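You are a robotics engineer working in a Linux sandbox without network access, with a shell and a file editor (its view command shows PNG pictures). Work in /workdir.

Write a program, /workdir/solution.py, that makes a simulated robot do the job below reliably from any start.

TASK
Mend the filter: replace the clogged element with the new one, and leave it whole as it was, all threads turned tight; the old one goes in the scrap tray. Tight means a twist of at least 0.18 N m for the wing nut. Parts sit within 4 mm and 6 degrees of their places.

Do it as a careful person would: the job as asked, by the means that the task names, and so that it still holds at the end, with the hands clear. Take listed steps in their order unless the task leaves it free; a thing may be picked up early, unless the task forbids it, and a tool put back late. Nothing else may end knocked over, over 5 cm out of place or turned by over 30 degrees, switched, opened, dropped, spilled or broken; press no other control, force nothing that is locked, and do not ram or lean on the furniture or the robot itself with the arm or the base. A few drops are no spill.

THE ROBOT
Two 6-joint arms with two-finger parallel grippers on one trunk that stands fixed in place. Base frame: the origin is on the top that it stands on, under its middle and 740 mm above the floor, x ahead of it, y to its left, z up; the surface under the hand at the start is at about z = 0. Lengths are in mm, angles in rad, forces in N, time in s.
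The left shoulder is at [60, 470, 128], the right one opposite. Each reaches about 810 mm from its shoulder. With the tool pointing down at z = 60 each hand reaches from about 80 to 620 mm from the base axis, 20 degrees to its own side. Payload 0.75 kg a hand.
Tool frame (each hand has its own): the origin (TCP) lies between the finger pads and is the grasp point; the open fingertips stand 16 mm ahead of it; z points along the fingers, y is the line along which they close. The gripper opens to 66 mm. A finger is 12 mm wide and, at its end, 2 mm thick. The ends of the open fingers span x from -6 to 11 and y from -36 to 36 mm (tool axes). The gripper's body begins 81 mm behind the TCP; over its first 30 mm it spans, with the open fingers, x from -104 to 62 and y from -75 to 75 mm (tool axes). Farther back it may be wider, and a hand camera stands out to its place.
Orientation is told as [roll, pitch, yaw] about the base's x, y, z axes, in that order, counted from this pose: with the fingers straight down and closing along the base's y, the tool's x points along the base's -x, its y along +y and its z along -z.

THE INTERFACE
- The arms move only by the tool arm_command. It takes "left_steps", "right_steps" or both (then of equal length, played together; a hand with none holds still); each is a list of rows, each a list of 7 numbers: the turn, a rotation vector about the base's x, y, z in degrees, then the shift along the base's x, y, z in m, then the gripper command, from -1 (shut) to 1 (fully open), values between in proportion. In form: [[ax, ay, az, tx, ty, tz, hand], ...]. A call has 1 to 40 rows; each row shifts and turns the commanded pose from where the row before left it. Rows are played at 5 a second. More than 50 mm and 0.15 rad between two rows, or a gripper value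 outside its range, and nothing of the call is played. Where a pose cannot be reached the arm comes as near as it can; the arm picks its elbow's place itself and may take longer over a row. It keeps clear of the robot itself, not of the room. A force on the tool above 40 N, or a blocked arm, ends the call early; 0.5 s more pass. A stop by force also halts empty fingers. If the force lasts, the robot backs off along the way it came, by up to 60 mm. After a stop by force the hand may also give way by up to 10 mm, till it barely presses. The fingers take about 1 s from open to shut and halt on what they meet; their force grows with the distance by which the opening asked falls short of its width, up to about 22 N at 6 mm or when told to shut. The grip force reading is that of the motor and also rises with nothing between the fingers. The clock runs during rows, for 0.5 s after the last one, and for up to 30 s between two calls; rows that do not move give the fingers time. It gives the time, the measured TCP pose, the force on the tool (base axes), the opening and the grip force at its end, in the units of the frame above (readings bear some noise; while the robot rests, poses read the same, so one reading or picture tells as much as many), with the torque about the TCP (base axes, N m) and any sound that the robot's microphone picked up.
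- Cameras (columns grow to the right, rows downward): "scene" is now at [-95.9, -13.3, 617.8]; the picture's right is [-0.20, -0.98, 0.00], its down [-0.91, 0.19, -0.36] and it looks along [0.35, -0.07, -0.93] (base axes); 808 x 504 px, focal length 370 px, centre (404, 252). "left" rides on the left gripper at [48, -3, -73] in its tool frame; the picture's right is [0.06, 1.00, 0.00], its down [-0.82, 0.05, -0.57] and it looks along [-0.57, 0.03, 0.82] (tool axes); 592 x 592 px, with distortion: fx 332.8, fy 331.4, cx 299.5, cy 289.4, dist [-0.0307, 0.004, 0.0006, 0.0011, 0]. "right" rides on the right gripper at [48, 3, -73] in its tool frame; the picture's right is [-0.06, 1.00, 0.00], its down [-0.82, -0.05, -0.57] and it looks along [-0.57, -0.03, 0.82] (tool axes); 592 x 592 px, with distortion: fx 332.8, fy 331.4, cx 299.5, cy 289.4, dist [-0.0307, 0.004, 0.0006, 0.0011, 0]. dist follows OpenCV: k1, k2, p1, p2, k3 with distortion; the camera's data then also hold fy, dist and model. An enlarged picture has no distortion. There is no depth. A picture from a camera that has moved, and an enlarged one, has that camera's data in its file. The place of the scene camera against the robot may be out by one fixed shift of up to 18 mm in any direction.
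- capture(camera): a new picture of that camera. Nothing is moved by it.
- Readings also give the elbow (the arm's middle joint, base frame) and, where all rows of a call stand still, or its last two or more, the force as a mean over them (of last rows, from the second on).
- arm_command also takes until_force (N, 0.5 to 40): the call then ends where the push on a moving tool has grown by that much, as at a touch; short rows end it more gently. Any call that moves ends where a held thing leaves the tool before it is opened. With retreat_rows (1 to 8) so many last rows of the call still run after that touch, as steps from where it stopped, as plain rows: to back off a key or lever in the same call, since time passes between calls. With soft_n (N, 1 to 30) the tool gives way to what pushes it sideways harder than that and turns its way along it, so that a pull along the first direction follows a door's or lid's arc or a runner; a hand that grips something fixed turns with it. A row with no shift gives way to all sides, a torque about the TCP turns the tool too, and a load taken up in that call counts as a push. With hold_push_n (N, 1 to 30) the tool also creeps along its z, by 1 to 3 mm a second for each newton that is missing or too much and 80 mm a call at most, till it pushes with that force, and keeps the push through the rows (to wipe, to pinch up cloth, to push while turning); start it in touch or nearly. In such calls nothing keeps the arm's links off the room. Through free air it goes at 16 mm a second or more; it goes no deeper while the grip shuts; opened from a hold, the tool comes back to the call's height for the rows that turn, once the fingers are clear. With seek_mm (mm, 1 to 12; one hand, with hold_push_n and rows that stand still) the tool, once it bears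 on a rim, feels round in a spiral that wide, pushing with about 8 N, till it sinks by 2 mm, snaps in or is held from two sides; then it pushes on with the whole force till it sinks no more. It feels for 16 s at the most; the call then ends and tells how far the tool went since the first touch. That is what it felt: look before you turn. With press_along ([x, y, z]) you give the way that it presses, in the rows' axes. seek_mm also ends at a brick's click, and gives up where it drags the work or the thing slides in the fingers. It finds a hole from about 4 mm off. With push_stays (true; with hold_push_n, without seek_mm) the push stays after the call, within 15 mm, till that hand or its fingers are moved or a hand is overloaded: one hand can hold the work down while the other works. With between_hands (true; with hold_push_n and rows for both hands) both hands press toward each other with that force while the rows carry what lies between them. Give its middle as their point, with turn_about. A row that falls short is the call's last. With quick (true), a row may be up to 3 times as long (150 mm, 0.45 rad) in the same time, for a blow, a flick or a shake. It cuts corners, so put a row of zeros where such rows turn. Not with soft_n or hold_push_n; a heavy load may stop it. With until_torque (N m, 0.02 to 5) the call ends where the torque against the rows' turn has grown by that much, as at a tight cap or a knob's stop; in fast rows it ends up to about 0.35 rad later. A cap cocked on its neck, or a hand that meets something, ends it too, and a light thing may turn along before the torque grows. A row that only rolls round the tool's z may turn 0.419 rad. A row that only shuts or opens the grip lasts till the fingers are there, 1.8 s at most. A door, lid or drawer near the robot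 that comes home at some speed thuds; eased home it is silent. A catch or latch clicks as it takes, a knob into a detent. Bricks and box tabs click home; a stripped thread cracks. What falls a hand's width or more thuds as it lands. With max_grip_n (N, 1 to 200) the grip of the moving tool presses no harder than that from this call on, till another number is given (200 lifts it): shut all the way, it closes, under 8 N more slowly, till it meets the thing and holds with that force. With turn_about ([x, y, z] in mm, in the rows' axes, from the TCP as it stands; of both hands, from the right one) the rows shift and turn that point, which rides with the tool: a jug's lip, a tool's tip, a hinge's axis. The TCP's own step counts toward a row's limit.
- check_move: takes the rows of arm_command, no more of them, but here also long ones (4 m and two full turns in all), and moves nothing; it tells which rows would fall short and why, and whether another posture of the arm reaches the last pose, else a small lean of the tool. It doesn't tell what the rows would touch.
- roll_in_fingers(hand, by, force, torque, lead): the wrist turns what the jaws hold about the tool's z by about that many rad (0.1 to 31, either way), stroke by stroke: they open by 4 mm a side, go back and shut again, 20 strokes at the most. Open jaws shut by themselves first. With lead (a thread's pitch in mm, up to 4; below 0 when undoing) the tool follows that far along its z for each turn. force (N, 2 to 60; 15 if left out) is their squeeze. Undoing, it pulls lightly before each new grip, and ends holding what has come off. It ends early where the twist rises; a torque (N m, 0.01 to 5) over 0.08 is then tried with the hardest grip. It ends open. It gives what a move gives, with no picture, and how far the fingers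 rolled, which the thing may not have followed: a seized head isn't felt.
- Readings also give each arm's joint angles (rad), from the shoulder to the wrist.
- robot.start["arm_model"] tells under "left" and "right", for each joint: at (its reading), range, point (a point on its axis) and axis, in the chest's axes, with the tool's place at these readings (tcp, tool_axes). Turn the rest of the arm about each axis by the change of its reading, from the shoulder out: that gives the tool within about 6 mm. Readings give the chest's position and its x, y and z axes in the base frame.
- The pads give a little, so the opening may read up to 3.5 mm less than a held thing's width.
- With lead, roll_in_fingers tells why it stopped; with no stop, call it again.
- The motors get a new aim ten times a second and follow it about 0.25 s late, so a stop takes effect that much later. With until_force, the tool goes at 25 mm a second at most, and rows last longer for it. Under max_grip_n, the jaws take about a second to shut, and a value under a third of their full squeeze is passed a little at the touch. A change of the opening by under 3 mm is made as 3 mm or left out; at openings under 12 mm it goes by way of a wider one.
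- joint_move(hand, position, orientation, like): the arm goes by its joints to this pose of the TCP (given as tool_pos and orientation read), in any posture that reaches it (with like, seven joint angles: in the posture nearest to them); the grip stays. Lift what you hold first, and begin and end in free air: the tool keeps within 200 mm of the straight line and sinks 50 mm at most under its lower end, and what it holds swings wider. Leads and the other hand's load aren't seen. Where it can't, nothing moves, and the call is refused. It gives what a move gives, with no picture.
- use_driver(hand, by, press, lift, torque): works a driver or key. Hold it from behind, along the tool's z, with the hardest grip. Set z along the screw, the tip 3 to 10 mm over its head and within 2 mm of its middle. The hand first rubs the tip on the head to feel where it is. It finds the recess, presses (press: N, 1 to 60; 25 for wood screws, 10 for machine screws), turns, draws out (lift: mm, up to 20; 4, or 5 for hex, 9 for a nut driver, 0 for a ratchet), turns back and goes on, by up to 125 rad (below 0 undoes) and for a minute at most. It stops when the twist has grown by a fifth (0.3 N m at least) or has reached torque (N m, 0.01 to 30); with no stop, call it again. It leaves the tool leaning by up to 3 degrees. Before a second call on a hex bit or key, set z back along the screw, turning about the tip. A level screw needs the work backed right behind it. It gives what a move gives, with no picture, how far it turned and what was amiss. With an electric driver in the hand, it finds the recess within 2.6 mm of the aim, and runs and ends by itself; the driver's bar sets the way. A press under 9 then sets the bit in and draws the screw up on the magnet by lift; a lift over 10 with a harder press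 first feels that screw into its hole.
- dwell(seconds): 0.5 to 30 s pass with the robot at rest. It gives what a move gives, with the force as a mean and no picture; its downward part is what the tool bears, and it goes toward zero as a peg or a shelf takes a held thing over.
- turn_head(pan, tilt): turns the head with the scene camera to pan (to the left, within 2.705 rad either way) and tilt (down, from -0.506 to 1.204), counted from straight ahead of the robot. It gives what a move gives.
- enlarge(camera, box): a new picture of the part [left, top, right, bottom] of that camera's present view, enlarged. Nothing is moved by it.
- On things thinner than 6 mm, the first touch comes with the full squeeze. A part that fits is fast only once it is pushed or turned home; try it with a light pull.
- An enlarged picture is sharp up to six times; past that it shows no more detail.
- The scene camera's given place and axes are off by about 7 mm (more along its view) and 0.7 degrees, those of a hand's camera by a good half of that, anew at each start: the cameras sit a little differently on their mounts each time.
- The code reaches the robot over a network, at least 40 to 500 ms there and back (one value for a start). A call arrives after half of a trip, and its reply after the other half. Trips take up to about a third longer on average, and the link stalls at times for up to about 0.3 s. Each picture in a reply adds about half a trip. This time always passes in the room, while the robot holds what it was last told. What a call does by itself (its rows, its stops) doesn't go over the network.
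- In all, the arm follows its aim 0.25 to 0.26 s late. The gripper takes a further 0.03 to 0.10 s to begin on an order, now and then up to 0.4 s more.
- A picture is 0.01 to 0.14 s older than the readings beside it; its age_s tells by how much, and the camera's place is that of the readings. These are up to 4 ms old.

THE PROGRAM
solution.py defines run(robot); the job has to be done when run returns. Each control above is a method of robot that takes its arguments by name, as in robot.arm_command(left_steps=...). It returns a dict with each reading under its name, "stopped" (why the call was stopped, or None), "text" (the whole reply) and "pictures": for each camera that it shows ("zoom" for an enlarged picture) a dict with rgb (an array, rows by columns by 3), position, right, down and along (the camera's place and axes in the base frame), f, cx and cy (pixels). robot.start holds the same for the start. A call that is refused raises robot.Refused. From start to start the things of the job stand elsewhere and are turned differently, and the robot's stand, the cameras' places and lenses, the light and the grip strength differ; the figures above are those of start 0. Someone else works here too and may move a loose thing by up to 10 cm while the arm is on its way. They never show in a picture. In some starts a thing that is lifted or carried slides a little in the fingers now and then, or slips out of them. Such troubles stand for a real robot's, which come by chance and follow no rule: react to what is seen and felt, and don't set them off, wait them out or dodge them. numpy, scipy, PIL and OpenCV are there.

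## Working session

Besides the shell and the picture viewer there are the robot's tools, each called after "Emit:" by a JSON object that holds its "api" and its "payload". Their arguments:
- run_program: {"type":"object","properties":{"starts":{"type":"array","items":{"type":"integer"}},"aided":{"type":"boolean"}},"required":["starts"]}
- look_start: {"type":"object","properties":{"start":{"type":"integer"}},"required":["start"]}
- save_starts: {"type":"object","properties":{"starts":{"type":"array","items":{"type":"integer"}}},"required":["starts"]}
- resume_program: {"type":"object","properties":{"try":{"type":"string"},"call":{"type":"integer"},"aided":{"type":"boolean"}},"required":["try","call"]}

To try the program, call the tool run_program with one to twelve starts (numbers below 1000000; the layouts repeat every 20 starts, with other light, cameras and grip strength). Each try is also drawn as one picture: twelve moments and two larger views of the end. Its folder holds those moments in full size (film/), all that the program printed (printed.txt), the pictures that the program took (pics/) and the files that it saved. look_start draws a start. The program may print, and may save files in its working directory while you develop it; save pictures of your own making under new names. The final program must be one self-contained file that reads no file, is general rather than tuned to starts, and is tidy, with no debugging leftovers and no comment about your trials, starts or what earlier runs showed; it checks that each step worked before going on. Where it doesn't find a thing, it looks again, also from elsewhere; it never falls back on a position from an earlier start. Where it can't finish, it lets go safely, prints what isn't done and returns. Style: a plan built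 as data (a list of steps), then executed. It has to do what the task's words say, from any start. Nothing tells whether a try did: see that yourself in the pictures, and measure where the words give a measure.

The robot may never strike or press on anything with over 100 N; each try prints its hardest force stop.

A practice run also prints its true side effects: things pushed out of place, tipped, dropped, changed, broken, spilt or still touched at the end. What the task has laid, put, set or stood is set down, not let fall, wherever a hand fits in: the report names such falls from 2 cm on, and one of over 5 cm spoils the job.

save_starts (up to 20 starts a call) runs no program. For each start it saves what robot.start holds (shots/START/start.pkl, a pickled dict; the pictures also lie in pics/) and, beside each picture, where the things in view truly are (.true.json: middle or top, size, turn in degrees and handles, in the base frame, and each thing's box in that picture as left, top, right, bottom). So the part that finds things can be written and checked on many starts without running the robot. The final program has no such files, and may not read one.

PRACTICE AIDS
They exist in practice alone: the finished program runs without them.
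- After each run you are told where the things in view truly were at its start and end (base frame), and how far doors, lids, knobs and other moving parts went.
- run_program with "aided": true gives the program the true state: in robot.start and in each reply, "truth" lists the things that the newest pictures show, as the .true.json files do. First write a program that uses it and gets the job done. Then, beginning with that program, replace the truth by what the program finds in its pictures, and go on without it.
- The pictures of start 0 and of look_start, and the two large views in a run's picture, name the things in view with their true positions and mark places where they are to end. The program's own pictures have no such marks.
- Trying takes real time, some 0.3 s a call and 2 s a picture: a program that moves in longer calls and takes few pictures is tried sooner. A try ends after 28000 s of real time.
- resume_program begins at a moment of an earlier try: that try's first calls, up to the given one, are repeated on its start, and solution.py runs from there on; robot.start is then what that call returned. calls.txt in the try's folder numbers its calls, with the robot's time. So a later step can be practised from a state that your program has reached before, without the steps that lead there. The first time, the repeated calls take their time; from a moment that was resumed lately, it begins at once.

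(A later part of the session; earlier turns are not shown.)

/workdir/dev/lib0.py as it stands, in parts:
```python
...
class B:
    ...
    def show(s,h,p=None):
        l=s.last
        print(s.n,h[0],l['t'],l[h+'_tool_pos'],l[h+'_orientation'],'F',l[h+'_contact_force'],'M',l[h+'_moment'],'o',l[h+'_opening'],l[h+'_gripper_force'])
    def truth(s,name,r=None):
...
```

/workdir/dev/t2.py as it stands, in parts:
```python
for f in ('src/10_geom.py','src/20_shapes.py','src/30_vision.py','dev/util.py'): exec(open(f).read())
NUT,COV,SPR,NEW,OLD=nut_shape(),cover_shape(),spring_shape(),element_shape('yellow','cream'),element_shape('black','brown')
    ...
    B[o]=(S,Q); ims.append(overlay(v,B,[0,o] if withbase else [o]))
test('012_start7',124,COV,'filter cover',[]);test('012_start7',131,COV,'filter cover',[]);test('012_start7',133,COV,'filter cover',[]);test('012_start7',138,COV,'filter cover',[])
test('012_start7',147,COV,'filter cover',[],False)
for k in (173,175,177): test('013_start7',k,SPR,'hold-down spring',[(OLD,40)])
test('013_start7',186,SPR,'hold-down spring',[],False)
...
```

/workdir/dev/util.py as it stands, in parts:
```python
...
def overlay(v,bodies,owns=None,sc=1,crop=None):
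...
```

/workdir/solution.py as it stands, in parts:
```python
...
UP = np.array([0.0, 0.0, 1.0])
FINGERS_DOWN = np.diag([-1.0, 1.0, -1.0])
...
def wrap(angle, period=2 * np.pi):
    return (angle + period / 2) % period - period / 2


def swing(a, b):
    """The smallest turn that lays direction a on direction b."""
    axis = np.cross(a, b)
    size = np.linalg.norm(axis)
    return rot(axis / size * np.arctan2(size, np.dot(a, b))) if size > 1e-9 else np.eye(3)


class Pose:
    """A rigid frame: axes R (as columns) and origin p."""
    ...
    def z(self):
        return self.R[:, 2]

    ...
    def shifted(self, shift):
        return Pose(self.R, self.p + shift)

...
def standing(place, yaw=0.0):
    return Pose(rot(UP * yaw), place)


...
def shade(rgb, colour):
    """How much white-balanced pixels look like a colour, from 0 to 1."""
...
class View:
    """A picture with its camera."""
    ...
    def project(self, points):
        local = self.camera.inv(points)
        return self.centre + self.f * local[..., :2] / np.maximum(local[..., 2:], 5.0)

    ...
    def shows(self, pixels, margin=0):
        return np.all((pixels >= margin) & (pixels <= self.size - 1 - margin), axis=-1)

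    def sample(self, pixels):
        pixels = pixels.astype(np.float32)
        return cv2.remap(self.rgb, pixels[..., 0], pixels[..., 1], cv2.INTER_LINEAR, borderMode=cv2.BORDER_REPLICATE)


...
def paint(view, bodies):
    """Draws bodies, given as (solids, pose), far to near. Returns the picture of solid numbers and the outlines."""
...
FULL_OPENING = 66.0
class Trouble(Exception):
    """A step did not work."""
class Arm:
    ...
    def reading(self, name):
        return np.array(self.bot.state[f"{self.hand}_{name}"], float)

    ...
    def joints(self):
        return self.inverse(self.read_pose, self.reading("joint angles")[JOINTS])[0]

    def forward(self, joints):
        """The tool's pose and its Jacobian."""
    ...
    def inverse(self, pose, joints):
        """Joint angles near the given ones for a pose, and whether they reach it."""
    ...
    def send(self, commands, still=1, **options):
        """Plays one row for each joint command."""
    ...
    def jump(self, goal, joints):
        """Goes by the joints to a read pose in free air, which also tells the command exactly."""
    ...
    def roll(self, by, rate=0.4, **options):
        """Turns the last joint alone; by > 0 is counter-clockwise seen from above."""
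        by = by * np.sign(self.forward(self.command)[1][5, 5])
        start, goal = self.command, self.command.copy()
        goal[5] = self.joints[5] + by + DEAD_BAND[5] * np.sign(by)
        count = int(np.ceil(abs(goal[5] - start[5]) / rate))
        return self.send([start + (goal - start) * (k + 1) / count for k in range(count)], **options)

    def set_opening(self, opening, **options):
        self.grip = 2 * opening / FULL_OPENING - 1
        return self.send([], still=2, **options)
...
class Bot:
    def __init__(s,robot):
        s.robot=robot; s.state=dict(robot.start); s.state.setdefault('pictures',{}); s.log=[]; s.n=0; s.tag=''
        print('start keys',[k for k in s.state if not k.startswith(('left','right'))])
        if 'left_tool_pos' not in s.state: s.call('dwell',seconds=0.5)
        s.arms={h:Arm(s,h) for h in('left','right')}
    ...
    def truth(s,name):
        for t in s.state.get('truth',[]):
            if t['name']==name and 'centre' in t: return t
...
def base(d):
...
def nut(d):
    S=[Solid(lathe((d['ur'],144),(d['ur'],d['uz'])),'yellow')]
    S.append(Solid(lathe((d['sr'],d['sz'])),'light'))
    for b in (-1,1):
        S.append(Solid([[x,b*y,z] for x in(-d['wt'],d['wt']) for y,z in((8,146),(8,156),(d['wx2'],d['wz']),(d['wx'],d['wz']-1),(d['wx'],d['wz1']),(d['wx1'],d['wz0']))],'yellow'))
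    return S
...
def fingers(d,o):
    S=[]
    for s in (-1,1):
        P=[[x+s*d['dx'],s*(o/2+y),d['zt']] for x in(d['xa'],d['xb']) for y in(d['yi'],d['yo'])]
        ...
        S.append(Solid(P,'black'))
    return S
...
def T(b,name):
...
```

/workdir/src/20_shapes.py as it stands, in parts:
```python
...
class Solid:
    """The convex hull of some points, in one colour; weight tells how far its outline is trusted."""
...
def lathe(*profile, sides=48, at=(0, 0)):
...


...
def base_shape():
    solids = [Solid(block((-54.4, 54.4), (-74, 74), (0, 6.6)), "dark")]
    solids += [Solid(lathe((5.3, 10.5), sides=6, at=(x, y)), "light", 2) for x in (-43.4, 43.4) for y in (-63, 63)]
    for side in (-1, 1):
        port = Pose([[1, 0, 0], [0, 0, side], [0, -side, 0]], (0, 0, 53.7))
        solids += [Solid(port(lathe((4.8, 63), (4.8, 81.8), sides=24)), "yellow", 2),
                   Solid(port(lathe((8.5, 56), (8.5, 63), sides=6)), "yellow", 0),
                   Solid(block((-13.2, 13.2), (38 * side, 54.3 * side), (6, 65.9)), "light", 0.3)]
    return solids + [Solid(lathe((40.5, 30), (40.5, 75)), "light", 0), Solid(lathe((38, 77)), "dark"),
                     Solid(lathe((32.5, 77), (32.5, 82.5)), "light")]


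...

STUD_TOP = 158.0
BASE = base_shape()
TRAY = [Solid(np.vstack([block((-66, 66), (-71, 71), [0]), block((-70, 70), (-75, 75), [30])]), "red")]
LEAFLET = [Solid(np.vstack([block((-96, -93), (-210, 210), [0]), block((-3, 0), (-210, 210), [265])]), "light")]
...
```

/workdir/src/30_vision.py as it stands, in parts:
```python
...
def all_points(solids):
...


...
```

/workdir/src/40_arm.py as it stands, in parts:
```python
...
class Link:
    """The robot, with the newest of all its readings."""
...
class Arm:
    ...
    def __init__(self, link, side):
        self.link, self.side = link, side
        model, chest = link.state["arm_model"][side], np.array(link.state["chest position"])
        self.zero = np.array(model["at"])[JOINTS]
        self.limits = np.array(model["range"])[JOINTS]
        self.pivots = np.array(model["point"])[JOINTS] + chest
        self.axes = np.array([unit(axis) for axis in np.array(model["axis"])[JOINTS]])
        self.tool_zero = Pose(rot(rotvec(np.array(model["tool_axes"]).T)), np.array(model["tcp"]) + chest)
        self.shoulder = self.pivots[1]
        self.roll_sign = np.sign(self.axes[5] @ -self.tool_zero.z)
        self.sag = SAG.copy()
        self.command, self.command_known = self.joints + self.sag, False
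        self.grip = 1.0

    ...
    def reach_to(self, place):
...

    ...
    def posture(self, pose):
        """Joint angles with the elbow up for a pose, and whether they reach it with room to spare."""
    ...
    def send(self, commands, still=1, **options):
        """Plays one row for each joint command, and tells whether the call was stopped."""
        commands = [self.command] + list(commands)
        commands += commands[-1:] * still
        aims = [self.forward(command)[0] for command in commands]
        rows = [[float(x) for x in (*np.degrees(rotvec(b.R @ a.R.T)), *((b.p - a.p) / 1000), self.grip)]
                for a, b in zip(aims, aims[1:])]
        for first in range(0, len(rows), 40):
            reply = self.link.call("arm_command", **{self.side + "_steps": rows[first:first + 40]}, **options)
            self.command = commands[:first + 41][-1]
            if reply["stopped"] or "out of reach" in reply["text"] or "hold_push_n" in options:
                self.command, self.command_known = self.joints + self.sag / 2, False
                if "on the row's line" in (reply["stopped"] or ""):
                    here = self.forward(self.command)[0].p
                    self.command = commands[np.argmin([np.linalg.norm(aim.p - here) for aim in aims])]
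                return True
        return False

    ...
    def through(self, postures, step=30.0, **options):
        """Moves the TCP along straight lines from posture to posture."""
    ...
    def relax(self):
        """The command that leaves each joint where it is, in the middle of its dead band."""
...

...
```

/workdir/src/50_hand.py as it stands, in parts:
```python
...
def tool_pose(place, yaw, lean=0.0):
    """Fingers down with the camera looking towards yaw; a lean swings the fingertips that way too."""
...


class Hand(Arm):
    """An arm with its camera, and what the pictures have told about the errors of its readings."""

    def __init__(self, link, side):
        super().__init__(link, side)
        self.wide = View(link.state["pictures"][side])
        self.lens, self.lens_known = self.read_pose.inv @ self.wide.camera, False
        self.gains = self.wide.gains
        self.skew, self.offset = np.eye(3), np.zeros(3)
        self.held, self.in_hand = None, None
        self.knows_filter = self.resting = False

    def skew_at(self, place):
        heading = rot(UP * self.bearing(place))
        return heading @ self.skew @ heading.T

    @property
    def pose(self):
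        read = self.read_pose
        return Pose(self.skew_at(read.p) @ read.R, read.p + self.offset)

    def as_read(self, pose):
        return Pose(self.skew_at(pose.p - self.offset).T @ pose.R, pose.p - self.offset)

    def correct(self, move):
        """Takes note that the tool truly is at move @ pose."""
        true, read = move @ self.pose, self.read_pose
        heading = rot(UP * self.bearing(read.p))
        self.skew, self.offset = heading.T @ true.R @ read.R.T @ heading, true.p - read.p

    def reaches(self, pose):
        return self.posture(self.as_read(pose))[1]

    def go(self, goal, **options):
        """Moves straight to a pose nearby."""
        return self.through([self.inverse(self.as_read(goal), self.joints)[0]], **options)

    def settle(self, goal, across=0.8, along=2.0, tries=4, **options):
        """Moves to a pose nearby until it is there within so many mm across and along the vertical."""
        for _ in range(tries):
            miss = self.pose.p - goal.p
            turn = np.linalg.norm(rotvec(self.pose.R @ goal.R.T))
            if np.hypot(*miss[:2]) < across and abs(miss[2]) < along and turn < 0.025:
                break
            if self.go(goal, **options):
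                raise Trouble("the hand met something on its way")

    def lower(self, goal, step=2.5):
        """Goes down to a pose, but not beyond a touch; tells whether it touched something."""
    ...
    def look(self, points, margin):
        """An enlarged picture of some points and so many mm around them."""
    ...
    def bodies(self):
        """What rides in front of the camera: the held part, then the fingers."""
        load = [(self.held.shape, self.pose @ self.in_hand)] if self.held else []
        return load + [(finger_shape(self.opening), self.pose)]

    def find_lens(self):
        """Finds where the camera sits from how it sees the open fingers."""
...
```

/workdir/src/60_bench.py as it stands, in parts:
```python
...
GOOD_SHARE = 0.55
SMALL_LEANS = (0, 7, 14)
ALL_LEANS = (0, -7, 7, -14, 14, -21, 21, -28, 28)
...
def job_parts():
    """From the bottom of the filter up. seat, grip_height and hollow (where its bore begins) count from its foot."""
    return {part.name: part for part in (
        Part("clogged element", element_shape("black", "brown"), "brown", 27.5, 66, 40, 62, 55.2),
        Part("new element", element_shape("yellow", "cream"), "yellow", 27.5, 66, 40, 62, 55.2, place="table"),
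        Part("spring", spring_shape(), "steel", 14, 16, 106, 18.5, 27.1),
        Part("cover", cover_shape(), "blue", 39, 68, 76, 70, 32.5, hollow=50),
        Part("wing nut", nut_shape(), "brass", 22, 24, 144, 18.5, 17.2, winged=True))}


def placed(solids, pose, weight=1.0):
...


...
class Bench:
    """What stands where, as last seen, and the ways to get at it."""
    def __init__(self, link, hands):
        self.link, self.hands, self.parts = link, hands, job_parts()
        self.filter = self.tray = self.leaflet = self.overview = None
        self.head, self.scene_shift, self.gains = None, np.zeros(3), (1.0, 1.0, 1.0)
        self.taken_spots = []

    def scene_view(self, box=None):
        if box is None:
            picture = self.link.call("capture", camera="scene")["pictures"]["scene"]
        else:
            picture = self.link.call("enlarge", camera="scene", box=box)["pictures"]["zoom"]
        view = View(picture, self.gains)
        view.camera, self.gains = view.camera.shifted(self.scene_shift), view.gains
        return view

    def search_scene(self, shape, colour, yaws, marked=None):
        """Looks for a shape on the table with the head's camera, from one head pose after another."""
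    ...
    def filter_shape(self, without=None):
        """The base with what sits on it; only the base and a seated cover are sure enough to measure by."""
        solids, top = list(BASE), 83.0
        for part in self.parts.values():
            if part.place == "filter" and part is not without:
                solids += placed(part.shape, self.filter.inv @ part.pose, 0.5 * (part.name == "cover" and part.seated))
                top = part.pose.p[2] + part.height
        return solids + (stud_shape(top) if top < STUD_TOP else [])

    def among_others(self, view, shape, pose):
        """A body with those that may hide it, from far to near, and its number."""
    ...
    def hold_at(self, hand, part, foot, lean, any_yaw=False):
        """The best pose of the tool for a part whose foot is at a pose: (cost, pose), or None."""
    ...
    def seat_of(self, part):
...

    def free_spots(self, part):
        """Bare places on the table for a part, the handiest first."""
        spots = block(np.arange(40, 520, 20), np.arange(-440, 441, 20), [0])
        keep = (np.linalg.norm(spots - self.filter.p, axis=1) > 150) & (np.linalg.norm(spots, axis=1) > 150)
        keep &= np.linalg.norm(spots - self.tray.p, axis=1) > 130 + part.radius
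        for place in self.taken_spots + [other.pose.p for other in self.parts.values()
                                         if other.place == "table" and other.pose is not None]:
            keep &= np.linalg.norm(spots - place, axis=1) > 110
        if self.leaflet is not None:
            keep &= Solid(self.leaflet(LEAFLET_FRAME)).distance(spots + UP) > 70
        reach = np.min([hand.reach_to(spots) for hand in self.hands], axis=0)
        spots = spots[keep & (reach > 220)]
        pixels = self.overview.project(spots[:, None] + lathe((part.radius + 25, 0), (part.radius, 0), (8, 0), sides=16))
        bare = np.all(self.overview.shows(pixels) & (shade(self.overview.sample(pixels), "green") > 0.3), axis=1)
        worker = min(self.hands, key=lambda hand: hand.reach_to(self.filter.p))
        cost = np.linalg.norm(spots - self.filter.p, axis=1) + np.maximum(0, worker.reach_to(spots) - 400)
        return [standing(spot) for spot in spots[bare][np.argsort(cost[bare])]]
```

View /workdir/runs/013_start7/film.png

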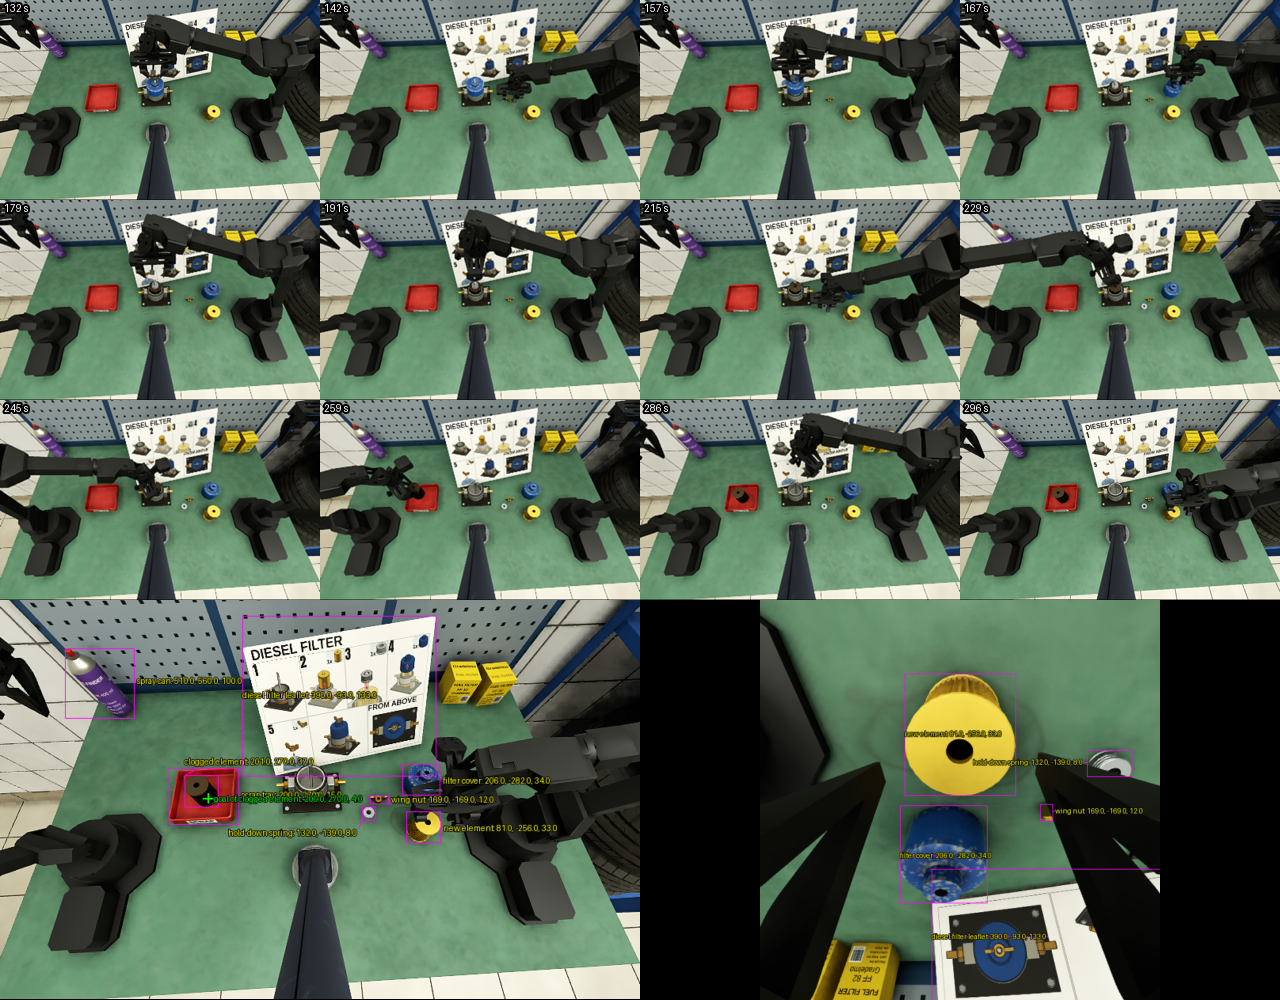

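```bash
cd /workdir && python3 - <<'E'
s=open('src/60_bench.py').read()
s=s.replace('''    def free_spots(self, part):
        """Bare places on the table for a part, the handiest first."""''','''    def free_spots(self, hand, part):
        """Bare places on the table for a part that a hand holds, the handiest first."""''')
s=s.replace('''        reach = np.min([hand.reach_to(spots) for hand in self.hands], axis=0)
        spots = spots[keep & (reach > 220)]
''','''        spots = spots[keep & (hand.reach_to(spots) > 220)]
''')
s=s.replace('''        worker = min(self.hands, key=lambda hand: hand.reach_to(self.filter.p))
        cost = np.linalg.norm(spots - self.filter.p, axis=1) + np.maximum(0, worker.reach_to(spots) - 400)
''','''        cost = np.linalg.norm(spots - self.filter.p, axis=1)
        cost += sum(np.maximum(0, user.reach_to(spots) - 380) ** 2 / 100 for user in {hand, self.worker})
''')
s=s.replace('''    def scene_view(self''','''    @property
    def worker(self):
        return min(self.hands, key=lambda hand: hand.reach_to(self.filter.p))

    def scene_view(self''')
s=s.replace('''                solids += placed(part.shape, self.filter.inv @ part.pose, 0.5 * (part.name == "cover" and part.seated))
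''','''                solids += placed(part.showing, self.filter.inv @ part.pose, 0.5 * (part.name == "cover" and part.seated))
''')
s=s.replace('''    @property
    def envelope(self):''','''    @property
    def showing(self):
        """Its shape without what is down in the filter's bowl."""
        sunk = BOWL_RIM - self.pose.p[2] if self.place == "filter" and self.radius < BOWL_RADIUS else 0.0
        return [Solid(np.maximum(solid.points, [-np.inf, -np.inf, sunk]), solid.colour, solid.weight) for solid in self.shape]

    @property
    def envelope(self):''')
s=s.replace("solids, top = list(BASE), 83.0","solids, top = list(BASE), BOWL_RIM")
open('src/60_bench.py','w').write(s)
s=open('src/20_shapes.py').read()
s=s.replace("STUD_TOP = 158.0\n","STUD_TOP, BOWL_RIM, BOWL_RADIUS = 158.0, 82.5, 32.5\n").replace("lathe((32.5, 77), (32.5, 82.5))","lathe((BOWL_RADIUS, 77), (BOWL_RADIUS, BOWL_RIM))")
open('src/20_shapes.py','w').write(s)
s=open('src/50_hand.py').read()
s=s.replace("        self.held, self.in_hand = None, None\n","        self.held, self.in_hand, self.lean = None, None, 0\n")
s=s.replace('''    def as_read(self''','''    @property
    def yaw(self):
        return Pose(self.pose.R @ FINGERS_DOWN).yaw

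    @property
    def load(self):
        """The pose of the held part."""
        return self.pose @ self.in_hand

    @property
    def overhang(self):
        """How far the fingertips or the held part reach below the TCP."""
        return max(20.0, self.pose.p[2] - self.load(self.held.envelope)[:, 2].min() if self.held else 0.0)

    def holding_at(self, place):
        """The pose of the tool that has the held part upright with its foot at a place."""
        load = self.load
        return self.pose.turned(swing(load.z, UP), load.p).shifted(place - load.p)

    def as_read(self''')
s=s.replace('''    def reaches(self, pose):
        return self.posture(self.as_read(pose))[1]

''','')
s=s.replace("[(self.held.shape, self.pose @ self.in_hand)]","[(self.held.shape, self.load)]")
open('src/50_hand.py','w').write(s)
E
cat > src/70_job.py <<'E'


# ---------------------------------------------------------------- the job

TRAY_FLOOR = 4.0
TIGHT = 0.18


class Job:
    def __init__(self, robot):
        self.link = Link(robot)
        self.hands = [Hand(self.link, side) for side in ("right", "left")]
        self.bench = Bench(self.link, self.hands)

    # -------- getting about

    def cross(self, hand, goal):
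        """Takes a hand up, over whatever stands between, and down to a pose."""
        start, (end, _) = hand.joints, hand.posture(hand.as_read(goal))
        line = np.linspace(hand.pose.p, goal.p, 21)
        near = np.flatnonzero(np.linalg.norm((line - self.bench.filter.p)[:, :2], axis=1) < 135)
        postures = []
        for k in sorted({0, 20, *near[:1], *near[-1:]}):
            blend = start + (end - start) * k / 20
            height = max(line[k, 2], hand.overhang + (STUD_TOP + 20 if k in near else 90))
            place = np.r_[line[k, :2], height] - hand.offset
            postures.append(hand.inverse(Pose(hand.forward(blend)[0].R, place), blend)[0])
        hand.resting = False
        if hand.through(postures + [end]) and np.linalg.norm(hand.pose.p - goal.p) > 25:
            raise Trouble("the hand met something on its way")
        if not hand.command_known:
            hand.jump(hand.joints)

    def rest(self, hand):
        if not hand.resting:
            pose = tool_pose(hand.shoulder * [1, 0.92, 0] + [150, 0, 350] + hand.offset, 0.0)
            if self.bench.filter is None:
                hand.jump(hand.posture(pose)[0])
            else:
                self.cross(hand, pose)
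            hand.resting = True

    def travel(self, hand, goal):
        for other in self.hands:
            if other is not hand:
                self.rest(other)
        self.cross(hand, goal)

    def let_go(self, hand):
        """Opens the fingers and draws them up, clear of what they held."""
        hand.set_opening(FULL_OPENING)
        hand.held = None
        hand.go(hand.pose.shifted(UP * 38), step=10, free=False)
        if not hand.command_known:
            hand.jump(hand.joints)

    # -------- looking

    def pin(self, hand, doubt, part=None):
        """Corrects a hand's pose by how its camera sees the filter's base. Returns the picture."""
        bench = self.bench
        doubt = doubt if hand.knows_filter else 45
        points = np.vstack([bench.filter(all_points(BASE)), bench.filter.p + UP * (STUD_TOP + 10)])
        view = hand.look(np.vstack([points, hand.load(hand.held.envelope)]) if hand.held else points, doubt)
        seen = [(part.showing, part.pose)] if part else []
        bodies = [(bench.filter_shape(without=part), bench.filter)] + seen + hand.bodies
        found, share = locate(view, bodies, 0, [bench.filter], doubt, [15, 15, 15, 4, 4, 4], UP * 70)
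        if share < 0.45:
            hand.knows_filter = False
            raise Trouble("the filter is not seen from the hand")
        hand.correct(bench.filter @ found.inv)
        view.camera = hand.pose @ hand.lens
        for other in self.hands:
            if not other.knows_filter:
                other.offset = hand.offset.copy()
        hand.knows_filter = True
        return view

    def sight(self, hand, part, doubt):
        """Looks where a part is, which is within doubt mm of where it was."""
        bench = self.bench
        yaws = part.yaws if doubt > 10 or part.place == "filter" else [part.pose.yaw]
        starts = [standing(part.pose.p, yaw) for yaw in yaws]
        if part.place == "filter":
            view = self.pin(hand, doubt, part)
            bodies = [(bench.filter_shape(without=part), bench.filter), (part.showing, part.pose)] + hand.bodies
            found, share = locate(view, bodies, 1, starts, 3, [0.7, 0.7, 4, 1, 1, 15], part.middle)
            if share < 0.3:
                raise Trouble(f"the {part.name} is not seen in the filter")
            part.pose = standing(bench.filter.p + UP * found.p[2], found.yaw)
            return
        view = hand.look(part.pose(part.envelope), doubt + 6)
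        bodies, own = bench.among_others(view, part.shape, part.pose)
        found, share = locate(view, bodies + hand.bodies, own, starts, doubt, [15, 15, 8, 3, 3, 15], part.middle)
        if share < GOOD_SHARE:
            part.pose = None
            raise Trouble(f"the {part.name} is not where it was")
        top, floor = found(UP * part.height), TRAY_FLOOR * (part.place == "tray")
        hand.offset = hand.offset + UP * (floor + part.height - top[2])
        part.pose = standing([top[0], top[1], floor], found.yaw)

    def check_grip(self, hand, view=None):
        """Makes sure that the part is still held, and sees how it sits in the fingers."""
        part = hand.held
        if hand.opening < part.width - 6:
            hand.held, part.place, part.pose = None, "table", None
            raise Trouble(f"the {part.name} has slipped out of the fingers")
        view = view or hand.look(hand.load(part.envelope), 8)
        found, share = locate(view, hand.bodies, 0, [hand.load], 6, [3, 3, 3, 4, 4, 3], part.middle)
        if share > GOOD_SHARE:
            hand.in_hand = hand.pose.inv @ found

    def find(self, part):
        """Searches the table for a part whose place is not known."""
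        if part.pose is not None:
            return
        for hand in self.hands:
            self.rest(hand)
        found = self.bench.search_scene(part.shape, part.colour, part.yaws)
        if found is None:
            raise Trouble(f"the {part.name} is not to be seen")
        part.pose = standing(found.p * [1, 1, 0], found.yaw)

    # -------- taking and putting

    def approach(self, hand, part, lean):
        """Brings the open fingers down around a part."""
        hold = self.bench.hold_at(hand, part, part.pose, lean)
        if hold is None:
            raise Trouble(f"there is no room to grip the {part.name}")
        planned, yaw = part.pose, Pose(hold[1].R @ FINGERS_DOWN).yaw
        grip_height = hold[1].p[2] - planned.p[2]
        if hand.opening < FULL_OPENING - 2:
            hand.set_opening(FULL_OPENING)
        top = STUD_TOP + 10 if part.place == "filter" else part.height + 10
        self.travel(hand, tool_pose(np.r_[planned.p[:2], top + (45 if hand.knows_filter else 60)], yaw, lean))
        for height, doubt in ((part.height + 26, 30), (grip_height, 10), (grip_height, 6)):
            self.sight(hand, part, doubt)
            turned = wrap(part.pose.yaw - planned.yaw, np.pi) if part.winged else 0.0
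            if np.linalg.norm((part.pose.p - planned.p)[:2]) > 30:
                raise Trouble(f"the {part.name} has been moved")
            near = (1.0, 1.5) if height == grip_height else (2.0, 4.0)
            hand.settle(tool_pose(part.pose.p + UP * height, yaw + turned, lean), *near, step=10)

    def pinch(self, hand, part):
        hand.set_opening(0)
        if not part.width - 3 < hand.opening < part.width + 4:
            raise Trouble(f"the fingers did not shut on the {part.name}")

    def take(self, hand, part, lean):
        self.approach(hand, part, lean)
        self.pinch(hand, part)
        clear = STUD_TOP + 12 if part.place == "filter" else part.pose.p[2] + 30
        hand.held, hand.lean, hand.in_hand = part, lean, hand.pose.inv @ part.pose
        hand.in_hand.p[1] = 0.0
        part.place = "hand"
        hand.go(hand.pose.shifted(UP * (clear - part.pose.p[2])), step=7, free=False)
        self.check_grip(hand)

    def hover(self, hand, spot, height):
        """Carries the held part to so many mm above a spot."""
        hold = self.bench.hold_at(hand, hand.held, spot, hand.lean, any_yaw=True)
        if hold is None:
            raise Trouble(f"there is no room to put the {hand.held.name} down")
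        self.travel(hand, hold[1].shifted(UP * height))

    def set_down(self, hand, spot, place):
        part = hand.held
        hand.settle(hand.holding_at(spot.p + UP * 14), 4, 4, step=15)
        if not hand.lower(hand.holding_at(spot.p - UP * 14)):
            raise Trouble(f"the {part.name} found nothing to stand on")
        part.place, part.pose = place, standing(np.r_[hand.load.p[:2], spot.p[2]], hand.load.yaw)
        self.let_go(hand)
        self.sight(hand, part, 12)

    def is_bare(self, hand, spot):
        ring = spot(lathe(*[(radius, 0) for radius in np.arange(5, hand.held.radius + 20, 6)], sides=24))
        view = hand.look(np.vstack([ring, hand.load(hand.held.envelope)]), 8)
        self.check_grip(hand, view)
        pixels = view.project(ring)
        pixels = pixels[view.shows(pixels)]
        hidden = cv2.dilate((paint(view, hand.bodies)[0] >= 0).astype(np.uint8), np.ones((31, 31)))
        pixels = pixels[hidden[tuple(pixels.astype(int).T[::-1])] == 0]
        return len(pixels) < 10 or np.mean(shade(view.sample(pixels[None]), "green") > 0.2) > 0.9

    def set_aside(self, hand):
        """Stands the held part on a bare spot of the table from where it can go back into the filter."""
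        part, bench = hand.held, self.bench
        for _ in range(4):
            spot = next((spot for spot in bench.free_spots(hand, part)
                         if bench.hold_at(hand, part, spot, hand.lean, any_yaw=True)
                         and bench.route(part, spot, bench.seat_of(part), SMALL_LEANS)), None)
            if spot is None:
                break
            self.hover(hand, spot, 80)
            if self.is_bare(hand, spot):
                return self.set_down(hand, spot, "table")
            bench.taken_spots.append(spot.p)
        raise Trouble(f"there is no free place for the {part.name}")

    def pick_up(self, part, end, leans):
        """Takes a part with the hand and the lean that also serve at its end; None if there are none."""
        self.find(part)
        route = self.bench.route(part, part.pose, end or part.pose, leans)
        if route is None:
            return None
        self.take(route[0], part, route[1])
        return route[0]

    def line_up(self, hand, height):
        """Holds the part upright on the stud's axis, with its foot at a height."""
        place = self.bench.filter.p + UP * height
        for _ in range(5):
            self.check_grip(hand, self.pin(hand, 12))
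            load = hand.load
            entry = load(UP * hand.held.hollow) - place
            if np.hypot(*entry[:2]) < 0.6 and abs(load.p[2] - height) < 2.5 and load.tilt < 1.5:
                return
            hand.settle(hand.holding_at(place), 0.5, 2.0, step=8)

    def slide_on(self, hand):
        """Lowers the held part over the stud until it stands on its seat."""
        part, centre = hand.held, self.bench.filter.p
        seat = part.seat + 8 * part.winged
        self.hover(hand, self.bench.seat_of(part), STUD_TOP + 20 - part.seat)
        for height in sorted({STUD_TOP + 6, STUD_TOP + 6 - part.hollow}, reverse=True):
            self.line_up(hand, height)
        for _ in range(3):
            hand.lower(hand.holding_at(centre + UP * (seat - 10)), step=4)
            if hand.load.p[2] < seat + 3:
                part.place, part.pose = "filter", standing(centre + UP * seat, hand.load.yaw)
                return
            hand.send([], still=3, hold_push_n=8, seek_mm=3, press_along=[0, 0, -1])
        raise Trouble(f"the {part.name} does not go down over the stud")

    # -------- turning the nut

    def grip_hub(self, hand, nut, way):
        """Rolls the open fingers to where a half turn that way begins, and shuts them between the wings."""
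        middle = -way * hand.roll_sign * np.pi / 2
        for _ in range(3):
            self.sight(hand, nut, 6)
            square = wrap(nut.pose.yaw + np.pi / 2 - hand.yaw, np.pi) * hand.roll_sign + hand.joints[5]
            by = (middle + wrap(square - middle + 0.15 * np.sign(middle), np.pi) - 0.15 * np.sign(middle)
                  - hand.joints[5]) * hand.roll_sign
            if abs(by) < 0.3:
                break
            hand.roll(by)
        hand.settle(tool_pose(nut.pose.p + UP * nut.grip_height, hand.yaw + by), 1.2, 1.5, step=6)
        self.pinch(hand, nut)

    def half_turn(self, hand, way, **options):
        """Turns the gripped nut by half a turn at the most; tells whether it was stopped."""
        return hand.roll(way * np.pi, start=hand.relax(), **options)

    def roll_back(self, hand, way):
        hand.set_opening(FULL_OPENING)
        hand.roll(-way * np.pi)

    # -------- the steps of the plan

    def survey(self):
        bench = self.bench
        for hand in self.hands:
            self.rest(hand)
            if not hand.lens_known:
                hand.find_lens()
        cover = placed(bench.parts["cover"].shape, standing(UP * bench.parts["cover"].seat))
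        found = bench.search_scene(BASE + cover, "blue", np.radians(np.arange(-90, 90, 15)), marked=cover)
        if found is None:
            raise Trouble("the filter is not to be seen")
        bench.scene_shift = bench.scene_shift - UP * found.p[2]
        bench.filter = standing(found.p * [1, 1, 0], found.yaw)
        for part in bench.parts.values():
            if part.place == "filter":
                part.pose = bench.seat_of(part)
        bench.leaflet = bench.search_scene(LEAFLET, "light", np.radians(np.arange(-40, 41, 10)))
        self.find_tray()
        self.find(bench.parts["new element"])

    def find_tray(self):
        found = self.bench.search_scene(TRAY, "red", np.radians(np.arange(-90, 90, 15)))
        if found is None:
            raise Trouble("the scrap tray is not to be seen")
        self.bench.tray = standing(found.p * [1, 1, 0], found.yaw)

    def unscrew(self, nut):
        if nut.place == "filter":
            hand, heights = self.bench.worker, []
            self.approach(hand, nut, 0)
            while len(heights) < 3 or heights[-1] < nut.seat + 5 or heights[-1] - heights[-3] > 0.6:
                if len(heights) > 30:
                    raise Trouble("the wing nut does not come free")
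                self.grip_hub(hand, nut, 1)
                heights.append(nut.pose.p[2])
                self.half_turn(hand, 1)
                self.roll_back(hand, 1)
        self.put_aside(nut)

    def put_aside(self, part):
        hand = self.pick_up(part, None, ALL_LEANS)
        if hand is None:
            raise Trouble(f"the {part.name} is out of reach")
        self.set_aside(hand)

    def scrap(self, part):
        bench = self.bench
        hand = self.pick_up(part, bench.tray.shifted(UP * TRAY_FLOOR), ALL_LEANS)
        if hand is None:
            raise Trouble(f"the {part.name} is out of reach")
        self.hover(hand, bench.tray, 80)
        view = hand.look(bench.tray(all_points(TRAY)), 60)
        self.check_grip(hand, view)
        found, share = locate(view, [(TRAY, bench.tray)] + hand.bodies, 0, [bench.tray], 60, [20, 20, 8, 2, 2, 15], UP * 30)
        if share < 0.4:
            raise Trouble("the scrap tray is not where it was")
        bench.tray = standing(found.p * [1, 1, 0], found.yaw)
        hand.settle(hand.holding_at(bench.tray.p + UP * 60), 4, 8)
        self.set_down(hand, bench.tray.shifted(UP * TRAY_FLOOR), "tray")

    def fit(self, part):
        hand = self.pick_up(part, self.bench.seat_of(part), SMALL_LEANS)
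        if hand is None:
            self.put_aside(part)
            hand = self.pick_up(part, self.bench.seat_of(part), SMALL_LEANS)
        self.slide_on(hand)
        self.let_go(hand)
        self.sight(hand, part, 8)
        if not part.seated and not part.winged:
            raise Trouble(f"the {part.name} is not down on its seat")

    def tighten(self, nut):
        hand = self.bench.worker
        self.approach(hand, nut, 0)
        for _ in range(20):
            self.grip_hub(hand, nut, -1)
            if nut.pose.p[2] < nut.seat + 1.5:
                break
            self.half_turn(hand, -1, until_torque=0.25)
            self.roll_back(hand, -1)

    def make_safe(self):
        """Stands what is held on the table, and opens the fingers."""
        for hand in self.hands:
            if hand.held:
                self.set_aside(hand)
            elif hand.opening < FULL_OPENING - 2:
                self.let_go(hand)
E
cat > src/90_main.py <<'E'


# ---------------------------------------------------------------- the plan

ATTEMPTS = 3
PLAN = [
    ("look over the bench", Job.survey, []),
    ("unscrew the wing nut", Job.unscrew, ["wing nut"]),
    ("take the cover off", Job.put_aside, ["cover"]),
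    ("take the spring off", Job.put_aside, ["spring"]),
    ("put the clogged element in the scrap tray", Job.scrap, ["clogged element"]),
    ("fit the new element", Job.fit, ["new element"]),
    ("put the spring back", Job.fit, ["spring"]),
    ("put the cover back", Job.fit, ["cover"]),
    ("put the wing nut on", Job.fit, ["wing nut"]),
    ("tighten the wing nut", Job.tighten, ["wing nut"]),
]


def carry_out(job, action, names):
    """Tries a step until it has worked; tells whether it has."""
    for _ in range(ATTEMPTS):
        try:
            job.make_safe()
            action(job, *(job.bench.parts[name] for name in names))
            return True
        except Trouble as trouble:
            print(f"  {trouble}")
    return False


def run(robot):
    job = Job(robot)
    for number, (title, action, names) in enumerate(PLAN):
        print(title)
        if not carry_out(job, action, names):
            print("Not done: " + "; ".join(title for title, _, _ in PLAN[number:]))
            break
E
cat > dev/wrap.py <<'E'


# ================= DEV WRAPPER
import pickle as _pk, sys as _sys, os as _os, time as _time, traceback as _tb, copy as _copy
np.set_printoptions(precision=1, suppress=True, linewidth=200)
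exec(open('/workdir/dev/util.py').read())
np.set_printoptions(precision=1, suppress=True, linewidth=200)
class _D: n = 0; log = []; job = None; k = 0; fits = []; t = 0; truth = {}
class _Robot:
    def __init__(s, r): s.r = r; s.start = r.start; s.Refused = r.Refused
    def __getattr__(s, name):
        def f(**k):
            _D.n += 1
            r = getattr(s.r, name)(**k)
            _D.t = r.get('t', _D.t)
            rec = {a: b for a, b in r.items() if a != 'pictures'}
            rec.update(n=_D.n, name=name, args=k); _D.log.append(rec)
            for t in r.get('truth') or []:
                if 'centre' in t: _D.truth[t['name']] = (_D.n, t)
            if r.get('stopped') or 'seek_mm' in k or 'out of reach' in r.get('text', ''):
                h = 'left' if 'left_steps' in k or k.get('hand') == 'left' else 'right'
                print(f'    [{_D.n}] STOP', r.get('stopped'), '|', [l for l in r['text'].split('\n') if not l.startswith(('t:', 'left', 'right', 'chest', 'head', 'stopped'))], r.get(h + '_tool_pos'), r.get(h + '_contact_force'), r.get(h + '_moment'))
            return r
        return f
_locate = locate
_TN = {'wing nut': 'wing nut', 'cover': 'filter cover', 'spring': 'hold-down spring', 'new element': 'new element', 'clogged element': 'clogged element'}
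def _truth(name):
    n, t = _D.truth.get(_TN.get(name, name), (None, None))
    return '' if t is None else f"TRUE[{n}] {t['centre'][:2]} z{t['foot_top_z']} yaw{t['yaw']} tilt{t['tilt']}"
def locate(view, bodies, own, starts, doubt, slack, pivot):
    t0 = _time.time()
    pose, share = _locate(view, bodies, own, starts, doubt, slack, pivot)
    fr = _sys._getframe(1); who = fr.f_code.co_name; part = fr.f_locals.get('part')
    name = part.name if part is not None and who != 'pin' else ''
    d = pose(pivot) - starts[0](pivot)
    print(f'    [{_D.n}] {_D.t:.0f}s {who} {name} share {share:.2f} moved {d} at {pose.p} tilt {np.degrees(pose.z[:2])} yaw {np.degrees(pose.yaw):.0f}', _truth(name), f'({_time.time()-t0:.1f}s)')
    B = list(bodies); B[own] = (B[own][0], pose); _D.k += 1
    _os.makedirs('dbg', exist_ok=True)
    im = overlay(view, B, [own]); cv2.putText(im, f'{_D.n} {who} {name} {share:.2f}', (3, 18), 0, 0.6, (255, 255, 0), 2)
    cv2.imwrite(f'dbg/{_D.n:04d}_{_D.k:03d}_{who}.jpg', im[..., ::-1], [1, 88])
    _D.fits.append(dict(n=_D.n, who=who, name=name, cam=(view.camera.R, view.camera.p), gains=view.gains, own=own, doubt=doubt, slack=slack, pivot=pivot,
        starts=[(s.R, s.p) for s in starts], pose=(pose.R, pose.p), share=share,
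        bodies=[([(s.points.astype(np.float32), s.colour, s.weight) for s in S], (P.R, P.p)) for S, P in bodies]))
    return pose, share
def _trace(cls, name, after=None):
    f = getattr(cls, name)
    def g(self, *a, **k):
        r = f(self, *a, **k)
        if after: after(self, a, k, r)
        return r
    setattr(cls, name, g)
def _show(h, what):
    print(f'    [{_D.n}] {_D.t:.0f}s {what} {h.side[0]} at {h.pose.p} yaw {np.degrees(h.yaw):.0f} J6 {h.joints[5]:.2f} o {h.opening} F {h.reading("contact_force")} M {h.reading("moment").tolist()}',
          f'load {h.load.p} {np.degrees(h.load.z[:2])}' if h.held else '', 'off', h.offset, 'sag', (h.sag * 1000).round().astype(int))
_trace(Hand, 'settle', lambda s, a, k, r: _show(s, f'settle miss {s.pose.p - a[0].p}'))
_trace(Hand, 'lower', lambda s, a, k, r: _show(s, f'lower {r}'))
_trace(Hand, 'set_opening', lambda s, a, k, r: _show(s, f'opening'))
_trace(Job, 'cross', lambda s, a, k, r: _show(a[0], f'cross miss {a[0].pose.p - a[1].p}'))
_trace(Job, 'half_turn', lambda s, a, k, r: _show(a[0], f'half_turn {r}'))
_trace(Bench, 'route', lambda s, a, k, r: print('    route', a[0].name, a[1].p, a[2].p, r and (r[0].side, r[1])))
_init = Job.__init__
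def _i(self, robot): _init(self, robot); _D.job = self
Job.__init__ = _i
_carry = carry_out
def _snap(job):
    H = [{k: v for k, v in h.__dict__.items() if k in ('lens', 'lens_known', 'gains', 'skew', 'offset', 'in_hand', 'lean', 'knows_filter', 'resting', 'sag', 'command', 'command_known', 'grip')} for h in job.hands]
    enc = lambda v: ('POSE', v.R, v.p) if isinstance(v, Pose) else v
    return dict(hands=[{k: _copy.deepcopy(enc(v)) for k, v in h.items()} for h in H], held=[h.held and h.held.name for h in job.hands],
        bench={k: _copy.deepcopy(enc(v)) for k, v in job.bench.__dict__.items() if k in ('filter', 'tray', 'leaflet', 'head', 'scene_shift', 'gains', 'taken_spots')},
        parts={n: {k: _copy.deepcopy(enc(v)) for k, v in p.__dict__.items() if k in ('place', 'pose')} for n, p in job.bench.parts.items()},
        state={k: v for k, v in job.link.state.items() if k != 'pictures'})
_D.snaps = {}
def carry_out(job, action, names):
    k = [i for i, s in enumerate(PLAN) if s[1] is action and s[2] == names][0]
    print(f'=== STEP {k} at call {_D.n}, t={_D.t}'); _D.snaps[k] = (_D.n, _snap(job))
    return _carry(job, action, names)
def restore(robot, run_name, step):
    """A job in the state that an earlier run had before a step."""
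    S = _pk.load(open(f'/workdir/runs/{run_name}/snaps.pkl', 'rb')); n, s = S['snaps'][step]; _D.n = n
    start = dict(s['state']); start['pictures'] = S['pictures']; start.update({k: v for k, v in robot.start.items() if k != 'pictures'})
    robot.start = start
    job = Job(robot); dec = lambda v: Pose(v[1], v[2]) if isinstance(v, tuple) and len(v) == 3 and isinstance(v[0], str) else v
    for h, d, held in zip(job.hands, s['hands'], s['held']):
        h.__dict__.update({k: dec(v) for k, v in d.items()}); h.held = held and job.bench.parts[held]
    job.bench.__dict__.update({k: dec(v) for k, v in s['bench'].items()})
    for n, d in s['parts'].items(): job.bench.parts[n].__dict__.update({k: dec(v) for k, v in d.items()})
    if S['overview']:
        v = View.__new__(View); v.__dict__.update(S['overview']); v.rgb = v.rgb.astype(np.float32); v.camera = Pose(*v.camera); job.bench.overview = v
    return job
_run = run
def run(robot):
    r = _Robot(robot); t0 = _time.time(); c0 = _time.process_time()
    try: (dev_run if 'dev_run' in globals() else _run)(r)
    except Exception: print(_tb.format_exc())
    finally:
        print(f'END calls {_D.n} sim {_D.t} real {_time.time()-t0:.0f} cpu {_time.process_time()-c0:.0f}')
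        _pk.dump(_D.log, open('log.pkl', 'wb')); _pk.dump(_D.fits, open('fits.pkl', 'wb'))
        ov = _D.job and _D.job.bench.overview
        _D.job and _D.snaps.setdefault('end', (_D.n, _snap(_D.job)))
        _pk.dump(dict(snaps=_D.snaps, pictures=r.start.get('pictures'), overview=ov and {**ov.__dict__, 'rgb': ov.rgb.astype(np.float16), 'camera': (ov.camera.R, ov.camera.p)}), open('snaps.pkl', 'wb'))
E
cat > mk.sh <<'E'
#!/bin/sh
# mk.sh            -> final program;  mk.sh dev [extra.py] -> with the logging wrapper
cd /workdir
if [ "$1" = dev ]; then cat src/*.py dev/wrap.py $2 > solution.py; else cat src/*.py > solution.py; fi
python3 -c "import ast;ast.parse(open('solution.py').read())" && wc -l solution.py
E
cat > dev/x_survey.py <<'E'
def dev_run(robot):
    job = Job(robot)
    carry_out(job, Job.survey, [])
    b = job.bench
    for k in ('filter', 'tray', 'leaflet'):
        p = getattr(b, k); print(k, p and (p.p, np.degrees(p.yaw).round(1)))
    N = b.parts['new element']; print('new', N.pose and N.pose.p, 'shift', b.scene_shift, [h.lens.p for h in job.hands], [h.lens_known for h in job.hands])
    for p in b.parts.values():
        t0 = _time.time()
        if p.name == 'clogged element': b.route(p, p.pose, b.tray, ALL_LEANS)
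        elif p.name == 'new element': b.route(p, p.pose, b.seat_of(p), SMALL_LEANS)
        else: b.route(p, p.pose, p.pose, ALL_LEANS)
        print(_time.time() - t0)
    print([s.p[:2] for s in b.free_spots(b.worker, b.parts['cover'])[:5]])
E
sh mk.sh dev dev/x_survey.py
```

```text
1416 solution.py
```

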